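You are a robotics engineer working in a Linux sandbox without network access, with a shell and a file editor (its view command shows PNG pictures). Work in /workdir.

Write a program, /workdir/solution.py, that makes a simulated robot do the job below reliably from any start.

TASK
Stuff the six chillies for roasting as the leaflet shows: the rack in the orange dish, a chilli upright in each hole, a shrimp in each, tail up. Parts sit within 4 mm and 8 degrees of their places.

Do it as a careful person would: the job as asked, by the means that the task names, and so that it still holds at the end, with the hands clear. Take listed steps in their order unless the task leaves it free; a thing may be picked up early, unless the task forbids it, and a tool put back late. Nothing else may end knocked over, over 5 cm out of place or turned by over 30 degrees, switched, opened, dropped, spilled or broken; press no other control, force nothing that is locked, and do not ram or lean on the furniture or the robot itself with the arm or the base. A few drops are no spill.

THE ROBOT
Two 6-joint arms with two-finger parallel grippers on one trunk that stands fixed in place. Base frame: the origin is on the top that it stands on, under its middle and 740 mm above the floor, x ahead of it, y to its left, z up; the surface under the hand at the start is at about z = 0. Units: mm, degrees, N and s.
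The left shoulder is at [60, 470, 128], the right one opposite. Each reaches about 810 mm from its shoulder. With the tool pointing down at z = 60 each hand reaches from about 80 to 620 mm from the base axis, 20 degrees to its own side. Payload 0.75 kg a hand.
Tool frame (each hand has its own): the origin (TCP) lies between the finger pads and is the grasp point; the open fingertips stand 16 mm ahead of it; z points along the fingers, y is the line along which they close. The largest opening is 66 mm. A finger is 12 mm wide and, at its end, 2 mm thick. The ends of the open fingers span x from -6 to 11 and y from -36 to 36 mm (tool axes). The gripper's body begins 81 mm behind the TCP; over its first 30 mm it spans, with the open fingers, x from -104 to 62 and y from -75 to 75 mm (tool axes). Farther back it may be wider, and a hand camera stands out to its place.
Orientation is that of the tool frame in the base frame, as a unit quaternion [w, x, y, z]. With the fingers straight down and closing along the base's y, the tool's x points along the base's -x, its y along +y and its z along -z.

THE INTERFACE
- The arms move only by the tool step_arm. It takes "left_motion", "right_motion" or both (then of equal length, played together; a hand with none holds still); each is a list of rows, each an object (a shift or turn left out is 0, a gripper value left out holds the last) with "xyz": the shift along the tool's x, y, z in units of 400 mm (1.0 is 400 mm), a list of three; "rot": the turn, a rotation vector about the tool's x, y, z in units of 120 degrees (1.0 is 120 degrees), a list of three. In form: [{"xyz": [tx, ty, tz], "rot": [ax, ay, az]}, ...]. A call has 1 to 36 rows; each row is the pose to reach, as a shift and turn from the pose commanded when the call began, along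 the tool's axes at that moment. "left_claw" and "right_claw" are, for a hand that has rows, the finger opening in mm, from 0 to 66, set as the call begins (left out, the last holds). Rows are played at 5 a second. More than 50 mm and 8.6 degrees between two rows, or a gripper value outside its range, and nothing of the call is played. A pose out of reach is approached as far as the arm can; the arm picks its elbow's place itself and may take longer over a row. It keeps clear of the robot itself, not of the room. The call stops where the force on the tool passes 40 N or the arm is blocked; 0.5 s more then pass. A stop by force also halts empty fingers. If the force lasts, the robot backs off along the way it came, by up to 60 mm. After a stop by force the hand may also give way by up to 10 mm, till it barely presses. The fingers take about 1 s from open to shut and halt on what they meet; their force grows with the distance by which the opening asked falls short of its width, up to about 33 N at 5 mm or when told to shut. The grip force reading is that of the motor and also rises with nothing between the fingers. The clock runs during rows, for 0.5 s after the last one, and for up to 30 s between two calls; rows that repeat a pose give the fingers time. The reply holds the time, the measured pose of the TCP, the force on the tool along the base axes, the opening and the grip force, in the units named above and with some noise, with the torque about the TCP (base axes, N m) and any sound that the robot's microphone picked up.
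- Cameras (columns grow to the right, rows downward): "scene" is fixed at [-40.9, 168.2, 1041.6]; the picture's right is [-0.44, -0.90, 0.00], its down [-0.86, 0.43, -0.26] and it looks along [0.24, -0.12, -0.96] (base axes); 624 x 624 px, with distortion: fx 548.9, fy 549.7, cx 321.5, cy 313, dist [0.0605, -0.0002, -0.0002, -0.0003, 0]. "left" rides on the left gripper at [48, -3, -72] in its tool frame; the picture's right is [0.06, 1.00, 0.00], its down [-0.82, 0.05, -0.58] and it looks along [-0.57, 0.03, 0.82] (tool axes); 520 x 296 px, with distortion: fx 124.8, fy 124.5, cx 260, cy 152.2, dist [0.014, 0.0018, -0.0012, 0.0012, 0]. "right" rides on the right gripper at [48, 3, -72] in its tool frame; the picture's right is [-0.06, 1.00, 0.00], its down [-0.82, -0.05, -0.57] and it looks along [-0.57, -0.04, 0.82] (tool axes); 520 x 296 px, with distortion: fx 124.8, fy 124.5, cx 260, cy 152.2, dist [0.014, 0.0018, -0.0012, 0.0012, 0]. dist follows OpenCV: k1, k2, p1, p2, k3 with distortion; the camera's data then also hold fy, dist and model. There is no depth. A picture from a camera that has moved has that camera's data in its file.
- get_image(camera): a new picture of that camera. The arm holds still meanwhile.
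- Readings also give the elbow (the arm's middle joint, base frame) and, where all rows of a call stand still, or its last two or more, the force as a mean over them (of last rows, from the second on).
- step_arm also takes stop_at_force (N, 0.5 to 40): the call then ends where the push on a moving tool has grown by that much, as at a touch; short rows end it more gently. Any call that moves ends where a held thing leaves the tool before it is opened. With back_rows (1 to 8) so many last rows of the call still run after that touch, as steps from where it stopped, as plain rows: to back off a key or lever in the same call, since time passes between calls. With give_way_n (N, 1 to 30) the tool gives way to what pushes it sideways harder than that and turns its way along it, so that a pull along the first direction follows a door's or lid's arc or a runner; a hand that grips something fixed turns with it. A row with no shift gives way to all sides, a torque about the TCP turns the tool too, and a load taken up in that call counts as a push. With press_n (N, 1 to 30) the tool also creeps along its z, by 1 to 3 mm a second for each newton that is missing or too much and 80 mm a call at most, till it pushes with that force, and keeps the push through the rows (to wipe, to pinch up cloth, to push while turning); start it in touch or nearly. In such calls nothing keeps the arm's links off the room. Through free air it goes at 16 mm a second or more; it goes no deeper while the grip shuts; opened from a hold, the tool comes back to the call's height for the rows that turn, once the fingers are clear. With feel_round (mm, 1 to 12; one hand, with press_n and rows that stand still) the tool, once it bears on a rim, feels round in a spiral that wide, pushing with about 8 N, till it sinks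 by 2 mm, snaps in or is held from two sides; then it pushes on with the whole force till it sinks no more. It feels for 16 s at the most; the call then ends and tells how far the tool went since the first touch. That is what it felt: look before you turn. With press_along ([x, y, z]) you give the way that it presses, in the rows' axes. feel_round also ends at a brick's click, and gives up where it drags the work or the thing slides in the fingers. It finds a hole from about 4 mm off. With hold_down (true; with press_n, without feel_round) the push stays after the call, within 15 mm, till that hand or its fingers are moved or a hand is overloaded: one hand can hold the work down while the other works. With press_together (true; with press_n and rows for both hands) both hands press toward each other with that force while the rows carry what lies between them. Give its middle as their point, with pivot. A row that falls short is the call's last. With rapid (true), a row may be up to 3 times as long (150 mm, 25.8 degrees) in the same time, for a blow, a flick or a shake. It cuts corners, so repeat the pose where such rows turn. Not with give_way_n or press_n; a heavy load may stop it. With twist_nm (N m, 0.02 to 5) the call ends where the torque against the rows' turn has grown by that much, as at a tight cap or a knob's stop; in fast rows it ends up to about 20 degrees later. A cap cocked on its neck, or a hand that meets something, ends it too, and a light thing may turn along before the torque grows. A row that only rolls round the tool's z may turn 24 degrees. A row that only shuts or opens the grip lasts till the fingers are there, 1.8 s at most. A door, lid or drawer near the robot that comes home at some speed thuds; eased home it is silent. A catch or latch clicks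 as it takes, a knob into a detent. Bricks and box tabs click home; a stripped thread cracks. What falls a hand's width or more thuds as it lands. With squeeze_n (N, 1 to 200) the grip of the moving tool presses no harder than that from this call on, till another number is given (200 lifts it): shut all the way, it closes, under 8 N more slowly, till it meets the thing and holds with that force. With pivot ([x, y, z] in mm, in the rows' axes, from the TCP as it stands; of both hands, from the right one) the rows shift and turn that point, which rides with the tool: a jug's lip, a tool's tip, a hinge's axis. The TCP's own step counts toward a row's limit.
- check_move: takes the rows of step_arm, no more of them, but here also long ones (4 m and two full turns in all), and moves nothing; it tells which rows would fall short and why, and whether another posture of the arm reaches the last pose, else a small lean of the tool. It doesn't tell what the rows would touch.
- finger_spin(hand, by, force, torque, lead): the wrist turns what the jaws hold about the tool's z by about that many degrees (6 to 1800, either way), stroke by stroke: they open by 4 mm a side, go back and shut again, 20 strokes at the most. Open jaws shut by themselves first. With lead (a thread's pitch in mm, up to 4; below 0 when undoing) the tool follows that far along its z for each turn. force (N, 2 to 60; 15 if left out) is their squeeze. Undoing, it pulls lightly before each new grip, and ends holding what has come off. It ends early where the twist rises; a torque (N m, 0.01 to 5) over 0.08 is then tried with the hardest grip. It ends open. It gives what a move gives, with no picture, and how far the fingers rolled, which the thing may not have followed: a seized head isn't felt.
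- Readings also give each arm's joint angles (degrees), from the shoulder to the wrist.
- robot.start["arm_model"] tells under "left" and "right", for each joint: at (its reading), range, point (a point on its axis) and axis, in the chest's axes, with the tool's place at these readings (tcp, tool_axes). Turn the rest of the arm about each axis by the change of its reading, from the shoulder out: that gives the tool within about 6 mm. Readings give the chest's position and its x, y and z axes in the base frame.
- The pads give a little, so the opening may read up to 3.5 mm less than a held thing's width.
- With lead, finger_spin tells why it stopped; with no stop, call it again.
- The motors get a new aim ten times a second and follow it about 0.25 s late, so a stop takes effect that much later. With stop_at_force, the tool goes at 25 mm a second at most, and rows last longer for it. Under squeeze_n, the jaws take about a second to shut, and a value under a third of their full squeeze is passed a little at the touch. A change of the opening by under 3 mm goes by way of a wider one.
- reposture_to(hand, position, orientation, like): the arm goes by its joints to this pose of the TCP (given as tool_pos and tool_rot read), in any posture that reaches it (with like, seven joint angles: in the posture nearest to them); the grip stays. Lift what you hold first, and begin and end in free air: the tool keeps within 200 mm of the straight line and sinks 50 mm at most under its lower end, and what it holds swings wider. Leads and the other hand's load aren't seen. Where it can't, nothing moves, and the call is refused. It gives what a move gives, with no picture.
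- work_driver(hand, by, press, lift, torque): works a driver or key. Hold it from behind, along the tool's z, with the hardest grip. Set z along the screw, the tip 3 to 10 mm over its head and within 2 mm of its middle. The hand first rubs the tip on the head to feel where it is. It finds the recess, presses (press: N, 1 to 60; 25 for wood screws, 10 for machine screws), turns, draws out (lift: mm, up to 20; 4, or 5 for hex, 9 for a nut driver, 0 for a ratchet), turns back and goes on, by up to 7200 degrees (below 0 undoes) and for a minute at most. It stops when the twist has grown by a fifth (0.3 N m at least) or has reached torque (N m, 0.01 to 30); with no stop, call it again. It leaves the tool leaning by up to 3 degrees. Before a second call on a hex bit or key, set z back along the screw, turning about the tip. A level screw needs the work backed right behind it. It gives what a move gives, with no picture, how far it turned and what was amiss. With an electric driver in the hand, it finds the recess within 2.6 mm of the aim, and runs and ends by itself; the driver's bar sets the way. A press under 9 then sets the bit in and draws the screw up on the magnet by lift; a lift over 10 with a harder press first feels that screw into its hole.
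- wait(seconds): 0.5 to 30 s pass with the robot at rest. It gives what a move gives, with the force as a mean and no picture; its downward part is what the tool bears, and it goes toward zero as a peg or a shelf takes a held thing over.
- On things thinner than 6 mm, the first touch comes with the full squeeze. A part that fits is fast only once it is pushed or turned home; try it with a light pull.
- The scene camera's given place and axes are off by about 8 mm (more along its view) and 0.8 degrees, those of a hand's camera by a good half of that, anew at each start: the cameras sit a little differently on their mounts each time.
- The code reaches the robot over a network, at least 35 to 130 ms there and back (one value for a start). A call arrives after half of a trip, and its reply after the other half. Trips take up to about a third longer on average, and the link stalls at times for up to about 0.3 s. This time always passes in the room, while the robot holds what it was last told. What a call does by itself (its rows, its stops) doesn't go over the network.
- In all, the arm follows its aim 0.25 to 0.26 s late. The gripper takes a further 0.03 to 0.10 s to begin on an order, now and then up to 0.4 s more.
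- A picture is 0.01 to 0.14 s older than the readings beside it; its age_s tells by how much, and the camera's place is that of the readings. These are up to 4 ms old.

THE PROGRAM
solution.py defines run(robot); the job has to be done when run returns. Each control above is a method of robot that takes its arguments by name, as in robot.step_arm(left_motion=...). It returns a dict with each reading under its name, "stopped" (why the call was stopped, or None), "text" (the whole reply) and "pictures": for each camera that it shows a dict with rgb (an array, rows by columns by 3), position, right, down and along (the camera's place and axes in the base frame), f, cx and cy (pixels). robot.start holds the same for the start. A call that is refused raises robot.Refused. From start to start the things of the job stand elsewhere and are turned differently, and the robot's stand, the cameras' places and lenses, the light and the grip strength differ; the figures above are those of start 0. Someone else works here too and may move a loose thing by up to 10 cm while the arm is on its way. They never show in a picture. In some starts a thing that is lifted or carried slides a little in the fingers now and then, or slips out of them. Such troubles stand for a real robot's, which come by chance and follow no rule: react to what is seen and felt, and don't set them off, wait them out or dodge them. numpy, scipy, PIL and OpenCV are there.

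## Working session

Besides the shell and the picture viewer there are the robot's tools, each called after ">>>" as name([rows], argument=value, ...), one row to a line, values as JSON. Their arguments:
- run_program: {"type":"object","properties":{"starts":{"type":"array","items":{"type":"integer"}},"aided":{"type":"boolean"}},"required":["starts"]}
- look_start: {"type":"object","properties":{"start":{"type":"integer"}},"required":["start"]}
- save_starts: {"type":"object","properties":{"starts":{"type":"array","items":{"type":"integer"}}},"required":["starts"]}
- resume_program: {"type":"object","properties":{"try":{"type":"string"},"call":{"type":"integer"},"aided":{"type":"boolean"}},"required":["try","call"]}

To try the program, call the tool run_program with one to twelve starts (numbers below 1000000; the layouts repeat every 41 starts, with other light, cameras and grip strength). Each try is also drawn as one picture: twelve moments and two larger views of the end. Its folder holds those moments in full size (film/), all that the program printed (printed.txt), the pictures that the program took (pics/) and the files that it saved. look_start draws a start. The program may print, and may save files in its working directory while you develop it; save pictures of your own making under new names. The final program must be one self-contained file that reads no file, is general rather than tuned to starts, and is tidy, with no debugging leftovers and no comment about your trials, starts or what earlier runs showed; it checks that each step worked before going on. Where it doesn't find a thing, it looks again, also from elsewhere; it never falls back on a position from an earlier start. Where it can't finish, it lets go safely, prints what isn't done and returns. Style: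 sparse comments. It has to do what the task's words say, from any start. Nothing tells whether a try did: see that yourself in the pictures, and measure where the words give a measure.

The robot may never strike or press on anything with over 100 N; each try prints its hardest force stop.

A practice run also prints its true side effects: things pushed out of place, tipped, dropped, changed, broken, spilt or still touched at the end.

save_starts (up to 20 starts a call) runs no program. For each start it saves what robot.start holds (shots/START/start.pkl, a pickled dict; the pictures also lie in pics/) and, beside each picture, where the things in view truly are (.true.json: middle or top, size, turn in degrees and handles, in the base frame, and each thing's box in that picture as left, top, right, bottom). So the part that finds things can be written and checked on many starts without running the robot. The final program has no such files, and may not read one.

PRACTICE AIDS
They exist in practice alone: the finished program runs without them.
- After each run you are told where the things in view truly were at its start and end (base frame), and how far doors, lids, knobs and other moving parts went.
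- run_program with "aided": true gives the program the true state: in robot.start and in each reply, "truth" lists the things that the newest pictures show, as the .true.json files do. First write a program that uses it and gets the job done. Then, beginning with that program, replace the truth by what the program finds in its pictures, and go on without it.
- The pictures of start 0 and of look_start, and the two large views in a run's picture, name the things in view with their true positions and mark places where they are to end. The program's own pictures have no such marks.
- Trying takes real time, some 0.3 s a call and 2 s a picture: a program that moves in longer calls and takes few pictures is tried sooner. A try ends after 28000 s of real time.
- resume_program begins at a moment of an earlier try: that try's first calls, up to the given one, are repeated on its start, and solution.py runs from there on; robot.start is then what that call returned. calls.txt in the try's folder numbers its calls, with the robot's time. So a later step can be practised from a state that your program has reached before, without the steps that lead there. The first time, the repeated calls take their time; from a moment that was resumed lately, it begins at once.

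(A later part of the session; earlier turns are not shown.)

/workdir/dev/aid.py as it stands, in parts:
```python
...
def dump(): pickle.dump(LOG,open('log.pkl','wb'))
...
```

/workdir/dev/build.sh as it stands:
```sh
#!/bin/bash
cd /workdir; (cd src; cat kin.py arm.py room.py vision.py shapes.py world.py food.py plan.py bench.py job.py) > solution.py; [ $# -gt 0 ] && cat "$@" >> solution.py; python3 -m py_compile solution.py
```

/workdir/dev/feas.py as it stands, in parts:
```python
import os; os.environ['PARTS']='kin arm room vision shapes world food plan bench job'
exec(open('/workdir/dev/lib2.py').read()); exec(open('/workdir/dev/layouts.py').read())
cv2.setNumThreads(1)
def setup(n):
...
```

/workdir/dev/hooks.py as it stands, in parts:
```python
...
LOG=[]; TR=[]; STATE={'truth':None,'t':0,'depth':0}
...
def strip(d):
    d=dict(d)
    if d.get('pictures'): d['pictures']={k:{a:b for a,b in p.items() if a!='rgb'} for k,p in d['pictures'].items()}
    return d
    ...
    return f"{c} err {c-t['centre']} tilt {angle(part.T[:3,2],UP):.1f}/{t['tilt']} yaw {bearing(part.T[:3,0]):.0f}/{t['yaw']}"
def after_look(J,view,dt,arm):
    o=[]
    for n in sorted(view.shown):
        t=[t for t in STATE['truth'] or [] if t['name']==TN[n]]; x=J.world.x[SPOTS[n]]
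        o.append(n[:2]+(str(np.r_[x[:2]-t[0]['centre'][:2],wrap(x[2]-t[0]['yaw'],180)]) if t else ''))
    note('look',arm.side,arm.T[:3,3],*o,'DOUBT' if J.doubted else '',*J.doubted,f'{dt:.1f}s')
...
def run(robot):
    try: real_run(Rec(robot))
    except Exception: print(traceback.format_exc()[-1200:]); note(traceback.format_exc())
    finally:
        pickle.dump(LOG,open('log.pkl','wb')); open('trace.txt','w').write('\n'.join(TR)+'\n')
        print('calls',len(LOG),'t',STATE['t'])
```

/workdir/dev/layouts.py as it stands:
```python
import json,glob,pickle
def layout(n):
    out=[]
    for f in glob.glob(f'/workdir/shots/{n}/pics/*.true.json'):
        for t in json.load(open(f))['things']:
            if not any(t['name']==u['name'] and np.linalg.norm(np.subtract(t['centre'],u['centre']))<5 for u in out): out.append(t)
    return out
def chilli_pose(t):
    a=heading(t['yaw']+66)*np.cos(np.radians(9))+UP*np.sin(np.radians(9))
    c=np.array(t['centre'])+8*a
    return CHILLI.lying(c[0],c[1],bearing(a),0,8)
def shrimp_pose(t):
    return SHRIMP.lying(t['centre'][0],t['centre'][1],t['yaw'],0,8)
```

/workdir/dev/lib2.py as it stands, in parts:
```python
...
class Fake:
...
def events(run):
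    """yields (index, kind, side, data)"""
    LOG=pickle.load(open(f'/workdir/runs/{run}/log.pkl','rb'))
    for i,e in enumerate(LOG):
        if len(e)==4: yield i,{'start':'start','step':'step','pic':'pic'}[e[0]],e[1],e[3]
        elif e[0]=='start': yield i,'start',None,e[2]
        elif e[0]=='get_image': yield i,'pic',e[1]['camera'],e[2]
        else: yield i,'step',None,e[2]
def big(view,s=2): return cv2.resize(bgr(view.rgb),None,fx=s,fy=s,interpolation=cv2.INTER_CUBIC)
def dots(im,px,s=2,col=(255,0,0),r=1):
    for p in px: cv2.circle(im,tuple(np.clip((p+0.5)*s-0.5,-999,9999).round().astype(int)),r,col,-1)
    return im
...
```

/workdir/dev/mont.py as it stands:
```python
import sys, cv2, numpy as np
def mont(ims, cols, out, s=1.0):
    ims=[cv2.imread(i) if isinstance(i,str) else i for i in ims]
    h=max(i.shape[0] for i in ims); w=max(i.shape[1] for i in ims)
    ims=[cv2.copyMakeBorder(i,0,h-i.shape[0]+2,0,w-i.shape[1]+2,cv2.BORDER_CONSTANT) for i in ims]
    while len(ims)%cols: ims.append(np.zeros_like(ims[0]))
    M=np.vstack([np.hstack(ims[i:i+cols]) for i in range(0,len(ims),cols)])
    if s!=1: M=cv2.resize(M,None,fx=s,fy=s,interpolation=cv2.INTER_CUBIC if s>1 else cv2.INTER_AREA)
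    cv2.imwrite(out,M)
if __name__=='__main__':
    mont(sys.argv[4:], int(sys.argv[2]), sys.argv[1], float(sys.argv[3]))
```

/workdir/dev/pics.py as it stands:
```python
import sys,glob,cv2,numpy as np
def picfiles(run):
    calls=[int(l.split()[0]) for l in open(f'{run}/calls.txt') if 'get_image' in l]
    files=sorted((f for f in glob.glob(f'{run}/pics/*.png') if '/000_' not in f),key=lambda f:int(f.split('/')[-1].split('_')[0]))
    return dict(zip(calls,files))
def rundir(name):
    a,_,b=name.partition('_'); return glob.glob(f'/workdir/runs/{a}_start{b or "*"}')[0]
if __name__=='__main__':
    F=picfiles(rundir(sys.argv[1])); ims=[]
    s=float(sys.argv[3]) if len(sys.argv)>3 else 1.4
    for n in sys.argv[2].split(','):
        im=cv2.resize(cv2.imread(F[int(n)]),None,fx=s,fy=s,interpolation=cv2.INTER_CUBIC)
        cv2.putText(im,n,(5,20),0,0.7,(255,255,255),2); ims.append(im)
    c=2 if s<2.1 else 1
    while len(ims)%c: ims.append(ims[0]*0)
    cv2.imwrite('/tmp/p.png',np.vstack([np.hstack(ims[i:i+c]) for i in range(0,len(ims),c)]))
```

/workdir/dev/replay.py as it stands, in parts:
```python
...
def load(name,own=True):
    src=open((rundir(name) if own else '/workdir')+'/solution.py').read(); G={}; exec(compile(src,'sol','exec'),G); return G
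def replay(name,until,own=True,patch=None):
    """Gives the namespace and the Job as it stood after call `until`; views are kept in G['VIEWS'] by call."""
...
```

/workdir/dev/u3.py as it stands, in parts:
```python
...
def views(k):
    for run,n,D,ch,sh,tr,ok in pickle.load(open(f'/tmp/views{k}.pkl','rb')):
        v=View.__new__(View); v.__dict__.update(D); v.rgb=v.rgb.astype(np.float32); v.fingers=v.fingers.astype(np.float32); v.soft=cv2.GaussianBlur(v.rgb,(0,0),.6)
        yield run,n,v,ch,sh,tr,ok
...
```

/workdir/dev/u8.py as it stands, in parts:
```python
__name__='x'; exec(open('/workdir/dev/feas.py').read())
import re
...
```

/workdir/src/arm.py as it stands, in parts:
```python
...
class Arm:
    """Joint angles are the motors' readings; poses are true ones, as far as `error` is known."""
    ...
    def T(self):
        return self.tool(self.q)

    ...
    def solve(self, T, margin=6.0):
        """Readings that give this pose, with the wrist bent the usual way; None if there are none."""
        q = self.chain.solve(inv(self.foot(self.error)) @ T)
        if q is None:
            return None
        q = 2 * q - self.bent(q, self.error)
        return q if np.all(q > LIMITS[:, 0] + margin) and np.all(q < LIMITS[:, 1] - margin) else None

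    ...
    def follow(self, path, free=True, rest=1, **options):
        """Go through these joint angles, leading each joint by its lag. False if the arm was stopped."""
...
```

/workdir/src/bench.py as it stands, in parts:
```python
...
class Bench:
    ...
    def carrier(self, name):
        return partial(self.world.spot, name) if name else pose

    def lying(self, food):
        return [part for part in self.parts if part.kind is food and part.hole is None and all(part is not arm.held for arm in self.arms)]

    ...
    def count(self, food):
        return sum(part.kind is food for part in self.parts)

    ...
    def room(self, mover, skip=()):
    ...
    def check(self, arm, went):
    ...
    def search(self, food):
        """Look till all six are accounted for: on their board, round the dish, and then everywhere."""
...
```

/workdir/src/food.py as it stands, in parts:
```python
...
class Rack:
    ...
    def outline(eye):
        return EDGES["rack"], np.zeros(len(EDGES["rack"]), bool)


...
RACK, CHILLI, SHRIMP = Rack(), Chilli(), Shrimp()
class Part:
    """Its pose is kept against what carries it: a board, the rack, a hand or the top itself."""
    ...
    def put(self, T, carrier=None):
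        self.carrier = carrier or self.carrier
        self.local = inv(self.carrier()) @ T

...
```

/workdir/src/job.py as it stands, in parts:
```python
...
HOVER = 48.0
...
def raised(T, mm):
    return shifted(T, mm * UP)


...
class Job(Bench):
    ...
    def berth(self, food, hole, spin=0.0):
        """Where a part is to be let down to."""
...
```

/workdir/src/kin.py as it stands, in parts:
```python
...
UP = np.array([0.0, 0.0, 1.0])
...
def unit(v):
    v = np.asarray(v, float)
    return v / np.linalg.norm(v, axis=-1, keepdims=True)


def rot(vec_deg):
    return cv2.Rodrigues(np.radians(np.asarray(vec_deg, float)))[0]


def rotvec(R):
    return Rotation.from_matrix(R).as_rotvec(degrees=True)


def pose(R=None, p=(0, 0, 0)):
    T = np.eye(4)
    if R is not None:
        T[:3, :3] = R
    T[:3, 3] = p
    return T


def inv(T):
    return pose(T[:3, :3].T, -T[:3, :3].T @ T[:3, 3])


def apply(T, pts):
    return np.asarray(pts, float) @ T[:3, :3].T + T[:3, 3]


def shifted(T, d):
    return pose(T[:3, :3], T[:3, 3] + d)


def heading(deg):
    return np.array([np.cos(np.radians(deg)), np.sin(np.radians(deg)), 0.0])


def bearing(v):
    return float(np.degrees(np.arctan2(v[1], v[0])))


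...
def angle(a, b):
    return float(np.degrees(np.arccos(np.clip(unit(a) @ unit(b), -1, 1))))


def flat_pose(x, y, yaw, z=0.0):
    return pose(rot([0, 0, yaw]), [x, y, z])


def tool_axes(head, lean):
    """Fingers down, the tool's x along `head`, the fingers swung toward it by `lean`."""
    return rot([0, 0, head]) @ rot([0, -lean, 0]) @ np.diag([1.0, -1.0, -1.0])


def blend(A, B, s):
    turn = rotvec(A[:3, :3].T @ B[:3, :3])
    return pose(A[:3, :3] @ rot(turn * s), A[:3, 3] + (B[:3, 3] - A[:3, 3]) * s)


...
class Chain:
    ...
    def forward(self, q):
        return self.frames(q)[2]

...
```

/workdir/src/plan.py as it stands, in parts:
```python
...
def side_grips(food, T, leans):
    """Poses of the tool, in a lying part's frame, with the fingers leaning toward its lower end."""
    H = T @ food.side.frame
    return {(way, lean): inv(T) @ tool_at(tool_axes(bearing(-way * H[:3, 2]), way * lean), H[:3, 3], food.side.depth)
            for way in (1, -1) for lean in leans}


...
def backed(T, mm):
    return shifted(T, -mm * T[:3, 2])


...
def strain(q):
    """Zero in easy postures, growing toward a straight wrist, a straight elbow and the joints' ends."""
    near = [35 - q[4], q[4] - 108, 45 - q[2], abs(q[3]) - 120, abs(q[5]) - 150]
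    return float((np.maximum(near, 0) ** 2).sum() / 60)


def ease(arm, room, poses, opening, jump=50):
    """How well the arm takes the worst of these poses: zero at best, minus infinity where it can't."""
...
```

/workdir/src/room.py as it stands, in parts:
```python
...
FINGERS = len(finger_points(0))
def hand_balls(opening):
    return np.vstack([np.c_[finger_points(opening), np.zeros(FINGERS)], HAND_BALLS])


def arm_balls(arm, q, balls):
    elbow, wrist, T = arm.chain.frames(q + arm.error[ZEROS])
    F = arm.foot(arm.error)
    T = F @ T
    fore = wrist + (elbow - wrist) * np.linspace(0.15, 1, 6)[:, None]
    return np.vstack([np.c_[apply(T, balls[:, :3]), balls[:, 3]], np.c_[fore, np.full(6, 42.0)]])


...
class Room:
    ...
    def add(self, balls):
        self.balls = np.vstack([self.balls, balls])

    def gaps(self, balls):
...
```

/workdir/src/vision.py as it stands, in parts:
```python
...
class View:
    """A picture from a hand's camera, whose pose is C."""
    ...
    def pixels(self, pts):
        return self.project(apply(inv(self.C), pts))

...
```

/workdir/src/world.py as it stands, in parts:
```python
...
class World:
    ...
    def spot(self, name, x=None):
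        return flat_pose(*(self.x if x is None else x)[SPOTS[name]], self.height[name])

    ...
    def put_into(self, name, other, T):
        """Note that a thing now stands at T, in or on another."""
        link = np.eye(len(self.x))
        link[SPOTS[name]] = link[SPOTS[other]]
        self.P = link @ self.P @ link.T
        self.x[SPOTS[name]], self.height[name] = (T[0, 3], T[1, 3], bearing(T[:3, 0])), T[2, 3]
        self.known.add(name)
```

```bash
cd /workdir/dev; cat > v0.py <<'EOF'
from replay import *
import signal,time
def h(*a): raise KeyboardInterrupt
signal.signal(signal.SIGALRM,h); signal.alarm(50)
K={}
def patch(G,R): K['G']=G
try: replay('018',264,patch=patch)
except KeyboardInterrupt:
    import traceback; traceback.print_exc(limit=-8); T=K['G']['TR']; print(len(T)); print('\n'.join(T[:12]+T[-12:]))
EOF
python3 v0.py 2>&1 | cut -c1-200
```

```text
Traceback (most recent call last):
  File "sol", line 1951, in g
  File "sol", line 1279, in travel
  File "sol", line 283, in follow
  File "sol", line 297, in rows_between
  File "sol", line 106, in forward
  File "sol", line 102, in frames
  File "sol", line 21, in rot
  File "/workdir/dev/v0.py", line 3, in h
    def h(*a): raise KeyboardInterrupt
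               ^^^^^^^^^^^^^^^^^^^^^^^
KeyboardInterrupt
Setback: the chilli left the fingers.
153
   0     0s survey
   1     3s  travel left [ -0. -23. 114.  -0.  88.  -0.] 0.1s
   2     5s  travel right [ 35.  -8.  85.   0. 102.  35.] 0.1s
   3     5s  look right [ 315.7 -290.5  296.6]  0.1s
   3     5s  admit shrimp board [ 261.9 -306.   -81.1] 0.6s
   3     5s  admit rack [434.5  25.1  78.2] 0.4s
   4     9s  travel right [57. 11. 74. 12. 84. 57.] 0.1s
   5     9s  look right [285.3 -78.4 242. ] ra[ 10.6 -13.7  -1.1]  0.1s
   5     9s  admit dish [258.1  29.4 -92.1] 0.4s
   6    12s  travel right [ 60.  35.  40. -11.  94.  60.] 0.1s
   7    12s  look right [383.3 -23.9 224.5] ra[ 15.  -15.2  -1.5]  0.0s
   8    16s  travel right [ 37. -16. 107.  18.  80. 127.] 0.1s
 121   221s     SETBACK in reach the chilli left the fingers
 121   221s    SETBACK in stand the chilli left the fingers
 121   221s   SETBACK in deliver the chilli left the fingers
 121   221s  SETBACK in fill the chilli left the fingers
 121   221s recover
 121   221s  withdraw left 35
 122   222s fill chilli 2
 122   222s  fetch chilli 2
 122   222s   search chilli
 123   227s    travel left [ 29. -13. 122.  -2.  73.  33.] 0.2s
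 124   227s    look left [276.1 -27.2 164.1] ra[ 3.1 -3.5 -0.6] sh[-0.3 -4.5 -0.2]  0.0s
 124   227s    review chilli 5 c:n74,q0.33,9mm,15d c:n61,q0.37,22mm,1d c:n74,q0.32,10mm,15d c:n61,q0.39,20mm,0d 1.0s
```

```bash
cd /workdir; python3 - <<'EOF'
def sub(f,a,b):
    s=open(f).read(); assert s.count(a)==1,(f,a,s.count(a)); open(f,'w').write(s.replace(a,b))
sub('dev/hooks.py',"def after_look(J,view,dt,arm):\n","""SNAPS={}
def snap(J,view):
    W=J.world
    SNAPS[len(LOG)-1]=dict(x=W.x.copy(),P=W.P.astype('f4'),height=dict(W.height),known=set(W.known),leaflet=J.leaflet.copy(),charted=J.charted,
        arms=[(a.q.copy(),a.opening,a in J.parked) for a in J.arms],view=(view.arm.side,view.q.copy(),view.C.copy(),set(view.shown)),
        parts=[(p.kind.name,p.hole,p.T,next((a.side for a in J.arms if a.held is p),None),getattr(p,'hold',None) is p.kind.top) for p in J.parts],truth=STATE['truth'])
def after_look(J,view,dt,arm):
    snap(J,view)
""")
sub('dev/hooks.py',"pickle.dump(LOG,open('log.pkl','wb'));","pickle.dump(LOG,open('log.pkl','wb')); pickle.dump(SNAPS,open('snaps.pkl','wb'));")
EOF
cat > dev/snap.py <<'EOF'
import os; os.environ['PARTS']='kin arm room vision shapes world food plan bench job'
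exec(open('/workdir/dev/lib2.py').read()); cv2.setNumThreads(1)
from pics import picfiles,rundir
from functools import lru_cache
@lru_cache(4)
def loaded(name):
    d=rundir(name); return pickle.load(open(d+'/log.pkl','rb')),pickle.load(open(d+'/snaps.pkl','rb')),picfiles(d)
def restore(name,call):
    """The Job as it stood right after this look, and the view."""
    L,S,F=loaded(name); s=S[call]; J=Job(Fake(L[0][2])); W=J.world
    W.keep(s['x'].copy(),s['P'].astype(float)); W.height=dict(s['height']); W.known=set(s['known']); J.leaflet=s['leaflet']; J.charted=s['charted']
    for a,(q,o,p) in zip(J.arms,s['arms']):
        a.q,a.opening=q,o
        if p: J.parked.add(a)
    for kn,hole,T,side,top in s['parts']:
        kind={'rack':RACK,'chilli':CHILLI,'shrimp':SHRIMP}[kn]; arm=next((a for a in J.arms if a.side==side),None)
        p=Part(kind,(lambda a=arm:a.T) if arm else J.carrier('rack' if hole is not None else None),T); p.hole=hole; J.parts.append(p)
        if arm: arm.held=p; p.hold=kind.top if top else kind.side
    J.truth=s['truth']
    return J,view_at(J,name,call)
def view_at(J,name,call):
    L,S,F=loaded(name); side,q,C,shown=S[call]['view']; arm=next(a for a in J.arms if a.side==side)
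    keep=arm.q,arm.opening; arm.q,arm.opening=S[call]['arms'][J.arms.index(arm)][:2]
    v=View(arm,dict(L[call][2]['pictures'][side],rgb=cv2.imread(F[call])[...,::-1])); v.C,v.shown=C,shown; arm.q,arm.opening=keep
    J.views[arm]=v
    return v
def overlay(view,kind,T,s=3,col=(255,0,0),im=None):
    im=big(view,s) if im is None else im
    e,_=kind.outline(apply(inv(T),view.C[:3,3])); return dots(im,view.pixels(apply(T,e[:,0])),s,col)
EOF
cat > dev/v1.py <<'EOF'
exec(open('/workdir/dev/feas.py').read().split("if __name__")[0])
J=setup(2); W=J.world; d=W.spot('dish'); W.put_into('rack','dish',flat_pose(*d[:2,3],bearing(np.sign(d[0,1])*d[:3,0]),4))
for h,p in enumerate(J.lying(CHILLI)): p.hole=h; p.put(J.berth(CHILLI,h),J.carrier('rack'))
arm=J.arms[0]; part=J.lying(SHRIMP)[0]; room=J.room(None,[part,*J.arms])
for key,grip in side_grips(SHRIMP,part.T,(25,30,35,40,45,50)).items():
  print(key, 'pick',[round(ease(arm,J.room(None,[p,*J.arms]),[p.T@grip],36)) if ease(arm,J.room(None,[p,*J.arms]),[p.T@grip],36)>-1e9 else None for p in J.lying(SHRIMP)])
  for hole in (0,2,3,5):
    T=J.berth(SHRIMP,hole,0); P=raised(T,9)@grip; o=[]
    for X in (P,raised(T,HOVER)@grip,backed(P,35)):
        q=arm.solve(X)
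        if q is None: o.append('noIK'); continue
        g=room.gaps(arm_balls(arm,q,hand_balls(28))); k=g[FINGERS:].argmin()
        o.append(f'f{g[:FINGERS].min():.1f} b{g[FINGERS:].min():.0f}#{k} s{strain(q):.0f}')
    print('   ',hole,f'{bearing(P[:3,2]):.0f} pitch {angle(P[:3,2],-UP):.0f}',o)
EOF
cd dev; timeout 100 python3 v1.py
```

```text
(1, 25) pick [-3, -4, -3, -3, -3, -3]
    0 92 pitch 67 ['f1.3 b-13#18 s0', 'f38.2 b22#18 s0', 'f17.4 b-4#18 s0']
    2 92 pitch 67 ['f1.3 b41#18 s0', 'f38.2 b54#18 s0', 'f18.7 b67#18 s0']
    3 -88 pitch 67 ['noIK', 'noIK', 'noIK']
    5 -88 pitch 67 ['noIK', 'noIK', 'noIK']
(1, 30) pick [-7, -12, -4, -4, -4, -4]
    0 92 pitch 62 ['f1.8 b-7#18 s1', 'f38.3 b30#18 s1', 'f21.3 b7#18 s0']
    2 92 pitch 62 ['f1.8 b42#18 s0', 'f38.3 b59#18 s0', 'f21.4 b76#18 s0']
    3 -88 pitch 62 ['noIK', 'noIK', 'noIK']
    5 -88 pitch 62 ['noIK', 'noIK', 'noIK']
(1, 35) pick [None, None, -4, -4, -4, -4]
    0 93 pitch 57 ['f1.9 b0#18 s1', 'f38.3 b39#18 s0', 'f25.1 b18#18 s0']
    2 93 pitch 57 ['f1.9 b44#18 s0', 'f38.3 b65#18 s0', 'f24.2 b78#18 s0']
    3 -87 pitch 57 ['noIK', 'noIK', 'noIK']
    5 -87 pitch 57 ['noIK', 'noIK', 'noIK']
(1, 40) pick [None, None, -6, -7, -5, -5]
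    0 94 pitch 52 ['f1.6 b9#18 s0', 'f38.3 b47#18 s0', 'f28.0 b29#18 s0']
    2 94 pitch 52 ['f1.6 b46#18 s0', 'f38.3 b70#18 s0', 'f26.9 b80#18 s0']
    3 -86 pitch 52 ['noIK', 'noIK', 'noIK']
    5 -86 pitch 52 ['noIK', 'noIK', 'noIK']
(1, 45) pick [None, None, None, None, -15, -5]
    0 95 pitch 47 ['f1.3 b17#18 s0', 'f38.3 b55#18 s0', 'f29.3 b39#18 s0']
    2 95 pitch 47 ['f1.3 b48#18 s0', 'f38.3 b75#18 s0', 'f29.3 b83#18 s0']
    3 -85 pitch 47 ['noIK', 'noIK', 'noIK']
    5 -85 pitch 47 ['noIK', 'noIK', 'noIK']
(1, 50) pick [None, None, None, None, None, -15]
    0 96 pitch 42 ['f1.1 b25#18 s0', 'f38.4 b63#18 s0', 'f30.6 b49#18 s0']
    2 96 pitch 42 ['f1.1 b51#18 s0', 'f38.4 b81#18 s0', 'f30.6 b86#18 s0']
    3 -84 pitch 42 ['noIK', 'noIK', 'noIK']
    5 -84 pitch 42 ['noIK', 'noIK', 'noIK']
(-1, 25) pick [-4, -4, -4, -4, -4, -4]
    0 92 pitch 67 ['f1.0 b-16#11 s0', 'f38.7 b-6#10 s0', 'f14.9 b-1#12 s0']
    2 92 pitch 67 ['f1.0 b18#11 s0', 'f38.7 b57#11 s0', 'f19.1 b23#10 s0']
    3 -88 pitch 67 ['noIK', 'noIK', 'noIK']
    5 -88 pitch 67 ['noIK', 'noIK', 'noIK']
(-1, 30) pick [-4, -4, -4, -4, -4, -4]
    0 92 pitch 62 ['f1.4 b-15#10 s0', 'f38.7 b7#10 s1', 'f19.3 b4#12 s0']
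    2 92 pitch 62 ['f1.4 b32#11 s0', 'f38.7 b70#11 s0', 'f21.9 b37#10 s0']
    3 -88 pitch 62 ['noIK', 'noIK', 'noIK']
    5 -88 pitch 62 ['noIK', 'noIK', 'noIK']
(-1, 35) pick [-5, -9, -5, -5, -5, -5]
    0 93 pitch 57 ['f2.0 b-13#10 s1', 'f38.7 b20#10 s0', 'f23.7 b15#12 s0']
    2 93 pitch 57 ['f2.0 b45#11 s0', 'f38.7 b81#11 s0', 'f24.7 b52#10 s0']
    3 -87 pitch 57 ['noIK', 'noIK', 'noIK']
    5 -87 pitch 57 ['noIK', 'noIK', 'noIK']
(-1, 40) pick [-12, None, -5, -5, -9, -5]
    0 94 pitch 52 ['f2.0 b-5#10 s1', 'f38.7 b33#10 s0', 'f27.6 b28#10 s0']
    2 94 pitch 52 ['f2.0 b58#11 s0', 'f38.7 b93#11 s0', 'f27.4 b68#10 s0']
    3 -86 pitch 52 ['noIK', 'noIK', 'noIK']
    5 -86 pitch 52 ['noIK', 'noIK', 'noIK']
(-1, 45) pick [None, None, -9, -6, None, -6]
    0 95 pitch 47 ['f1.8 b8#10 s0', 'f38.7 b47#10 s0', 'f29.5 b39#10 s0']
    2 95 pitch 47 ['f1.8 b71#10 s0', 'f38.7 b105#2 s0', 'f29.5 b83#10 s0']
    3 -85 pitch 47 ['noIK', 'noIK', 'noIK']
    5 -85 pitch 47 ['noIK', 'noIK', 'noIK']
(-1, 50) pick [None, None, -14, -8, None, -6]
    0 96 pitch 42 ['f1.6 b21#10 s0', 'f38.8 b60#10 s0', 'f30.8 b51#10 s0']
    2 96 pitch 42 ['f1.6 b76#2 s0', 'f38.8 b110#2 s0', 'f30.8 b99#10 s0']
    3 -84 pitch 42 ['noIK', 'noIK', 'noIK']
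    5 -84 pitch 42 ['noIK', 'noIK', 'noIK']
```

```bash
cd /workdir; python3 dev/pics.py 018 63,65,104,114,124,126
```

```text
(no output)
```

View /tmp/p.png

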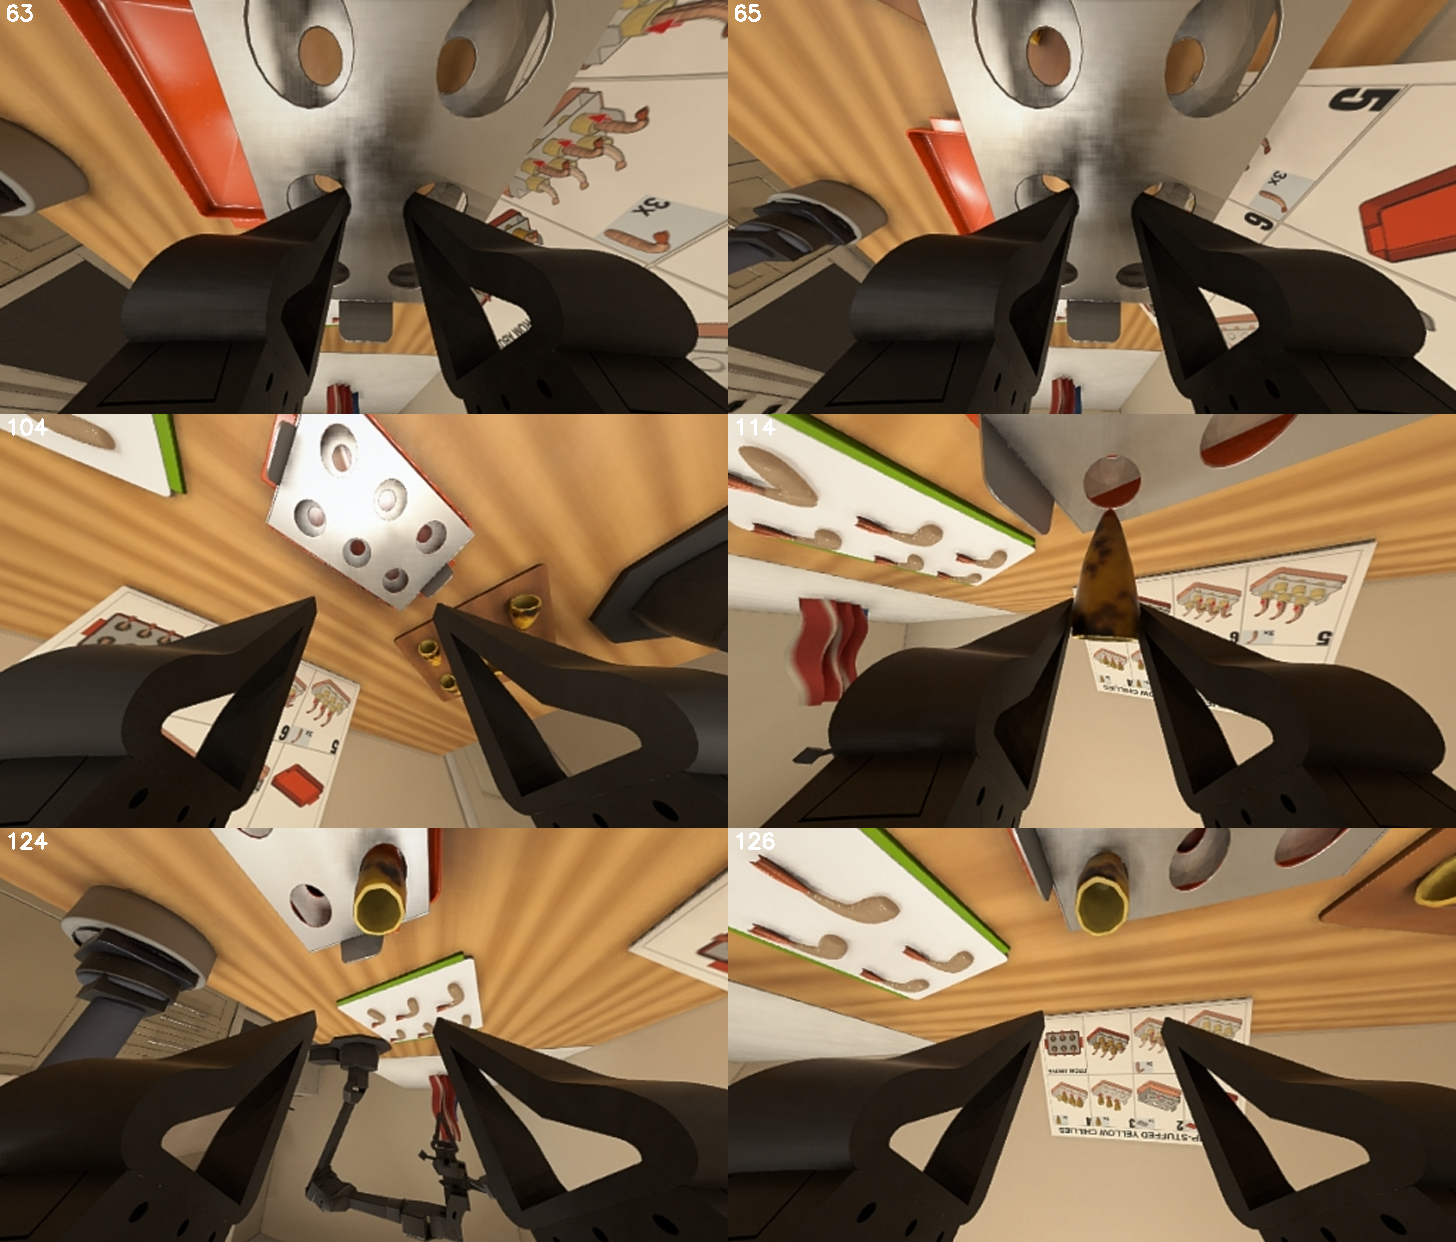

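```bash
cd /workdir; cat > dev/e12.py <<'EOF'

def run(robot):
    L=Arm(robot,'left'); R=Arm(robot,'right'); import pickle
    R.follow([R.solve(pose(tool_axes(180,0),[300,-470,220]))])
    L.follow([L.solve(pose(tool_axes(180,0),[330,400,150]))])
    rng=np.random.default_rng(0); out=[]
    def ask(T):
        away=unit((T[:3,3]-L.chain.shoulder)*[1,1,0]); T1=shifted(T,90*away+40*UP)
        q=L.solve(T,3); q1=L.solve(T1,3)
        if q is None or q1 is None or np.abs(q-q1).max()>70: return
        P=[L.chain.forward(L.q+(q1-L.q)*s) for s in np.linspace(0,1,7)[1:]]+[blend(T1,T,s) for s in np.linspace(0,1,26)[1:]]; rows=[]
        for p in P:
            D=inv(L.command)@p; rows.append({"xyz": (D[:3, 3] / 400).tolist(), "rot": (rotvec(D[:3, :3]) / 120).tolist()})
        try: r=robot.check_move(left_motion=rows)
        except robot.Refused as e: r={'text':'REFUSED '+str(e)}
        out.append((P,r['text'])); return r
    while len(out)<500:
        p=L.chain.shoulder*[1,1,0]+rng.uniform(90,130)*heading(rng.uniform(-60,10))+UP*rng.choice([22,22,70])
        ask(pose(rot(rng.uniform(0,50)*heading(rng.uniform(0,360)))@tool_axes(rng.uniform(0,360),0),p))
    pickle.dump(out,open('check.pkl','wb'))
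    for P,t in out[:4]: print(t[:300])
EOF
dev/build.sh dev/e12.py
```

```text
(no output)
```

>>> run_program(starts=[3], aided=true)

```text
start 3: the program ran to its end; ended at 27 s after 502 calls; force stops 0; side effects: none; picture: runs/019_start3/film.png
truly, at the start (base frame, mm): roasting dish middle [273.0, 72.0, 13.0], turned -105.0 degrees; chilli rack middle [442.0, 82.0, 35.0], turned -89.0 degrees; hollow chilli middle [184.0, 462.0, 21.0], turned -152.0 degrees; whole shrimp middle [268.0, -183.0, 16.0], turned -170.0 degrees; hollow chilli middle [174.0, 347.0, 21.0], turned -166.0 degrees; whole shrimp middle [271.0, -298.0, 16.0], turned 176.0 degrees; hollow chilli middle [258.0, 455.0, 21.0], turned -169.0 degrees; whole shrimp middle [342.0, -181.0, 16.0], turned 173.0 degrees; hollow chilli middle [247.0, 340.0, 21.0], turned -155.0 degrees; whole shrimp middle [345.0, -297.0, 16.0], turned -173.0 degrees; hollow chilli middle [332.0, 449.0, 21.0], turned -153.0 degrees; whole shrimp middle [416.0, -179.0, 16.0], turned -171.0 degrees; hollow chilli middle [321.0, 333.0, 21.0], turned -164.0 degrees; whole shrimp middle [419.0, -295.0, 16.0], turned 178.0 degrees; chilli board middle [253.0, 398.0, 4.0], turned -95.0 degrees; shrimp board middle [343.0, -239.0, 4.0], turned -88.0 degrees
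truly, at the end (base frame, mm): roasting dish middle [273.0, 72.0, 13.0], turned -105.0 degrees; chilli rack middle [442.0, 82.0, 35.0], turned -89.0 degrees; hollow chilli middle [184.0, 462.0, 21.0], turned -152.0 degrees; whole shrimp middle [268.0, -183.0, 16.0], turned -170.0 degrees; hollow chilli middle [174.0, 347.0, 21.0], turned -166.0 degrees; whole shrimp middle [271.0, -298.0, 16.0], turned 176.0 degrees; hollow chilli middle [258.0, 455.0, 21.0], turned -169.0 degrees; whole shrimp middle [342.0, -181.0, 16.0], turned 173.0 degrees; hollow chilli middle [247.0, 340.0, 21.0], turned -155.0 degrees; whole shrimp middle [345.0, -297.0, 16.0], turned -173.0 degrees; hollow chilli middle [332.0, 449.0, 21.0], turned -153.0 degrees; whole shrimp middle [416.0, -179.0, 16.0], turned -171.0 degrees; hollow chilli middle [321.0, 333.0, 21.0], turned -164.0 degrees; whole shrimp middle [419.0, -295.0, 16.0], turned 178.0 degrees; chilli board middle [253.0, 398.0, 4.0], turned -95.0 degrees; shrimp board middle [343.0, -239.0, 4.0], turned -88.0 degrees
left hand would fall short: row 6, 7, 8, 9, 10, 11, 12, 13, 14, 15, 16, 17, 18, 19, 20, 21, 22, 23, 24, 25, 26, 27, 28, 29, 30, 31 (row 6: joint 6 at its end (1 is at the shoulder); short by 2.0 mm and 15.0 degrees; no clear posture reaches the last pose from here)
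left hand would fall short: row 17, 18, 19, 20, 21, 22, 23, 24, 25, 26, 27, 28, 29, 30, 31 (row 17: the arm would meet the robot's body; short by 5.0 mm and 0.0 degrees; no clear posture reaches the last pose from here)
left hand would fall short: row 18, 19, 20, 21, 22, 23, 24, 25, 26, 27, 28, 29, 30, 31 (row 18: the arm would meet the robot's body; short by 4.0 mm and 0.0 degrees; no clear posture reaches the last pose from here)
left hand would fall short: row 6, 7, 8, 9, 10, 11, 12, 13, 14, 15, 16, 17, 18, 19, 20, 21, 22, 23, 24, 25, 26, 27, 28, 29, 30, 31 (row 6: joint 6 at its end (1 is at the shoulder); short by 2.0 mm and 41.0 degrees; no clear posture reaches the last pose from here; it does with the tool turned by [2
```

```bash
cd /workdir/dev; cat > v2.py <<'EOF'
import os; os.environ['PARTS']='kin arm room'
exec(open('/workdir/dev/lib2.py').read()); import re
from collections import Counter
D=pickle.load(open('/workdir/runs/019_start3/check.pkl','rb')); st=pickle.load(open('/workdir/shots/3/start.pkl','rb'))
print([j['range'] for j in st['arm_model']['left']['joints']] if 'joints' in st['arm_model']['left'] else st['arm_model']['left'])
C=Chain('left'); B=[]; OK=[]; cnt=Counter(); lim=[]
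for P,t in D:
    m=re.search(r'\(row (\d+): ([^;(]*)',t)
    if not m: OK.append(P[-1]); cnt['ok']+=1; continue
    k=int(m[1])-1; cnt[m[2]]+=1
    if 'body' in m[2] and k>6: B.append(blend(P[k-1],P[k],0.5))
    if 'joint' in m[2]: lim.append((m[2][:8],k,C.solve(P[k]).round()))
print(cnt); print(lim[:12])
pickle.dump((B,OK),open('/tmp/b.pkl','wb'))
from scipy.optimize import least_squares
def dist(T,z): return np.linalg.norm((apply(T,[0,0,z])-C.shoulder)[:2])
for z in (16,0,-40,-60,-80,-100,-120,-150,-200):
    d=np.array([dist(T,z) for T in B]); print(z,np.percentile(d,[0,10,50,90,100]).round(), 'ok min',round(min(dist(T,z) for T in OK)) if OK else '')
EOF
python3 v2.py
```

```text
{'at': [49.27, 0.73, 0.0, 75.18, -0.02, 104.98, 49.11], 'range': [[-175.0, 175.0], [-104.0, 70.0], [0.0, 0.0], [2.0, 178.0], [-175.0, 175.0], [-105.0, 126.0], [-175.0, 175.0]], 'point': [[60.0, 470.0, -48.0], [60.0, 470.0, 0.0], [60.0, 470.0, 0.0], [101.4, 422.0, 299.3], [227.9, 275.0, 348.0], [291.2, 201.5, 372.3], [290.2, 202.7, 267.6]], 'axis': [[0.0, 0.0, -1.0], [0.7578, 0.6525, 0.0], [0.0, 0.0, 0.0], [0.7578, 0.6525, 0.0], [-0.6328, 0.735, -0.2435], [0.7577, 0.6525, 0.0003], [0.0098, -0.0119, 0.9999]], 'slides': [False, False, False, False, False, False, False], 'tcp': [289.3, 203.9, 172.6], 'tool_axes': [[-1.0, 0.0019, 0.009], [0.002, 0.9999, 0.0119], [-0.009, 0.0119, -0.9999]]}
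Counter({"the arm would meet the robot's body": 461, 'joint 6 at its end ': 28, 'ok': 11})
[('joint 6 ', 5, array([  42.,  -19.,  144.,   -1.,   55., -169.])), ('joint 6 ', 5, array([  31.,  -12.,  140.,  -19.,   63., -146.])), ('joint 6 ', 5, array([  46.,  -17.,  146.,  -29.,   58., -140.])), ('joint 6 ', 5, array([  25.,   11.,  113.,    1.,  105., -168.])), ('joint 6 ', 5, array([  44.,   -2.,  133.,   11.,   77., -150.])), ('joint 6 ', 5, array([  45.,  -11.,  128.,    9.,   81., -160.])), ('joint 6 ', 4, array([  67.,  -29.,  146.,  -37.,   63., -111.])), ('joint 6 ', 5, array([-19., -19., 153.,  47.,  54., 155.])), ('joint 6 ', 4, array([  58.,    1.,  132.,  -28.,   78., -137.])), ('joint 6 ', 5, array([  75.,  -18.,  145.,  -18.,   60., -109.])), ('joint 6 ', 5, array([  47.,  -30.,  141.,   -0.,   68., -137.])), ('joint 6 ', 5, array([  57.,    9.,  127.,  -21.,   86., -120.]))]
16 [100. 126. 149. 173. 198.] ok min 105
0 [110. 129. 151. 172. 192.] ok min 113
-40 [108. 135. 157. 173. 181.] ok min 120
-60 [106. 135. 161. 178. 196.] ok min 123
-80 [ 98. 133. 164. 186. 211.] ok min 128
-100 [ 88. 132. 166. 197. 226.] ok min 133
-120 [ 79. 132. 167. 207. 242.] ok min 134
-150 [ 66. 131. 172. 225. 264.] ok min 136
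-200 [ 44. 130. 179. 255. 303.] ok min 140
```

```bash
cd /workdir/dev; cat > v3.py <<'EOF'
import os; os.environ['PARTS']='kin arm room'
exec(open('/workdir/dev/lib2.py').read())
from scipy.optimize import least_squares
B,OK=pickle.load(open('/tmp/b.pkl','rb')); B=np.array(B); S=np.array([60,470,0.])
hb=hand_balls(66)
P=np.einsum('nij,kj->nki',B[:,:3,:3],hb[:,:3])+B[:,None,:3,3]-S
# horizontal distance of each hand ball's surface
r=np.hypot(P[...,0],P[...,1])-hb[:,3]
k=r.argmin(1); print(np.percentile(r.min(1),[0,5,25,50,75,95,100]))
best=None
def mod(x):
    a,b,c=x
    return (np.hypot(P[...,0],P[...,1])-hb[:,3]-a+np.maximum(P[...,2]-b,0)*c).min(1)
s=least_squares(mod,[100,100,0.5],loss='soft_l1'); print(s.x,np.percentile(mod(s.x),[0,5,25,50,75,95,100]))
def m2(x):
    c=x[2:].reshape(-1,4); c=np.vstack([c,c*[1,-1,1,1]])
    Q=np.einsum('nij,kj->nki',B[:,:3,:3],c[:,:3])+B[:,None,:3,3]-S
    Q[...,2]-=np.clip(Q[...,2],x[0],x[1])
    return (np.linalg.norm(Q,axis=2)-c[:,3]).min(1)
rng=np.random.default_rng(0)
for K in (3,4,5):
  res=[]
  for t in range(8):
    x0=np.r_[0,128,(np.array([[0,30,0,110],[0,50,-100,120],[-80,0,-110,120],[48,0,-72,120],[0,0,-200,130]])[:K]+rng.normal(0,10,(K,4))).ravel()]
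    s=least_squares(m2,x0,loss='soft_l1',max_nfev=60); res.append((s.cost,s.x))
  c,x=min(res,key=lambda r:r[0]); print(K,round(c),x[:2],x[2:].reshape(-1,4).round().tolist(),np.percentile(m2(x),[0,5,25,50,75,95,100]))
EOF
timeout 500 python3 v3.py
```

```text
[  1.56  44.47  72.65  89.11 104.09 115.81 119.55]
[114.58  80.42   1.59] [-23.72  -9.17  -3.36   0.04   2.84   6.83  42.47]
3 1534 [-0.01 42.78] [[3.0, 35.0, 0.0, 127.0], [-0.0, 38.0, -47.0, 144.0], [-8.0, 2.0, -220.0, 245.0]] [-19.21  -9.3   -3.58  -0.03   3.17   7.93  27.83]
4 1487 [ 0.1  42.64] [[4.0, 35.0, 2.0, 126.0], [-13.0, 48.0, -35.0, 127.0], [-71.0, -22.0, -125.0, 131.0], [13.0, -48.0, -49.0, 132.0]] [-19.24  -8.96  -3.27  -0.     3.01   6.6   29.89]
5 1484 [-0.23 42.49] [[4.0, 35.0, 2.0, 126.0], [-14.0, 48.0, -35.0, 127.0], [-106.0, 26.0, -84.0, 80.0], [13.0, 48.0, -49.0, 132.0], [-11.0, -15.0, -209.0, 131.0]] [-19.2   -8.97  -3.15   0.01   2.99   6.63  29.84]
```

```bash
cd /workdir/dev; cat > v4.py <<'EOF'
exec(open('v3.py').read().split('best=None')[0])
def mod(x): return (np.linalg.norm(P-[0,0,x[1]],axis=2)-hb[:,3]-x[0]).min(1)
s=least_squares(mod,[110,40],loss='soft_l1'); e=mod(s.x); print(s.x,np.percentile(e,[0,5,25,50,75,95,100]))
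k=(np.linalg.norm(P-[0,0,s.x[1]],axis=2)-hb[:,3]).argmin(1); W=P[np.arange(len(P)),k]; az=np.degrees(np.arctan2(W[:,1],W[:,0]))
for a in range(-80,40,15):
    m=(az>=a)&(az<a+15); 
    if m.sum()>2: print(a,m.sum(),np.percentile(e[m],[10,50,90]))
for z in range(0,140,20):
    m=(W[:,2]>=z)&(W[:,2]<z+20)
    if m.sum()>2: print('z',z,m.sum(),np.percentile(e[m],[10,50,90]),np.mean(k[m]<FINGERS).round(1))
for i in np.argsort(-e)[:8]: print(e[i].round(),B[i][:3,3].round(),B[i][:3,2].round(2),Chain('left').solve(B[i]).round())
EOF
timeout 500 python3 v4.py
```

```text
[  1.56  44.47  72.65  89.11 104.09 115.81 119.55]
[118.59  31.  ] [-30.41 -18.17  -5.19  -0.     4.94   8.91  14.11]
-80 20 [-14.42  -4.01  -1.44]
-65 53 [-14.23  -0.97   5.1 ]
-50 79 [-8.36  3.91  8.91]
-35 94 [-16.23   2.55   8.98]
-20 101 [-9.78  0.33  5.72]
-5 73 [-11.83  -2.44   4.11]
10 26 [-9.43  2.19  7.91]
25 8 [-16.54  -8.16   8.27]
z 0 5 [-16.13  -9.78  -9.22] 1.0
z 20 35 [-11.34  -5.49   0.42] 1.0
z 40 78 [-5.81 -1.09  3.99] 1.0
z 60 104 [-2.93  3.27  8.94] 1.0
z 80 132 [-11.98   4.52   8.62] 0.9
z 100 65 [-20.73  -5.95   2.47] 0.4
z 120 21 [-19.69 -14.1   -6.99] 0.0
14.0 [187. 479.  80.] [ 0.09  0.22 -0.97] [  18.  -44.  156.  -15.   68. -148.]
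12.0 [194. 360.  56.] [ 0.04  0.02 -1.  ] [ 42. -26. 150.  -3.  55. -78.]
12.0 [210. 463.  95.] [ 0.28 -0.11 -0.95] [ -8. -50. 156.  10.  60. 164.]
11.0 [224. 482.  47.] [ 0.    0.02 -1.  ] [  -3.  -26.  152.   -1.   54. -141.]
10.0 [199. 368.  58.] [-0. -0. -1.] [ 36. -26. 150.   0.  56.  75.]
10.0 [221. 391.  48.] [ 0.17  0.21 -0.96] [ 44. -22. 151. -20.  54. -29.]
10.0 [198. 370.  45.] [ 0.21  0.5  -0.84] [ 64.  -8. 145. -26.  68. 146.]
10.0 [193. 383.  85.] [-0.07 -0.05 -1.  ] [ 28. -31. 147.   5.  66. -87.]
```

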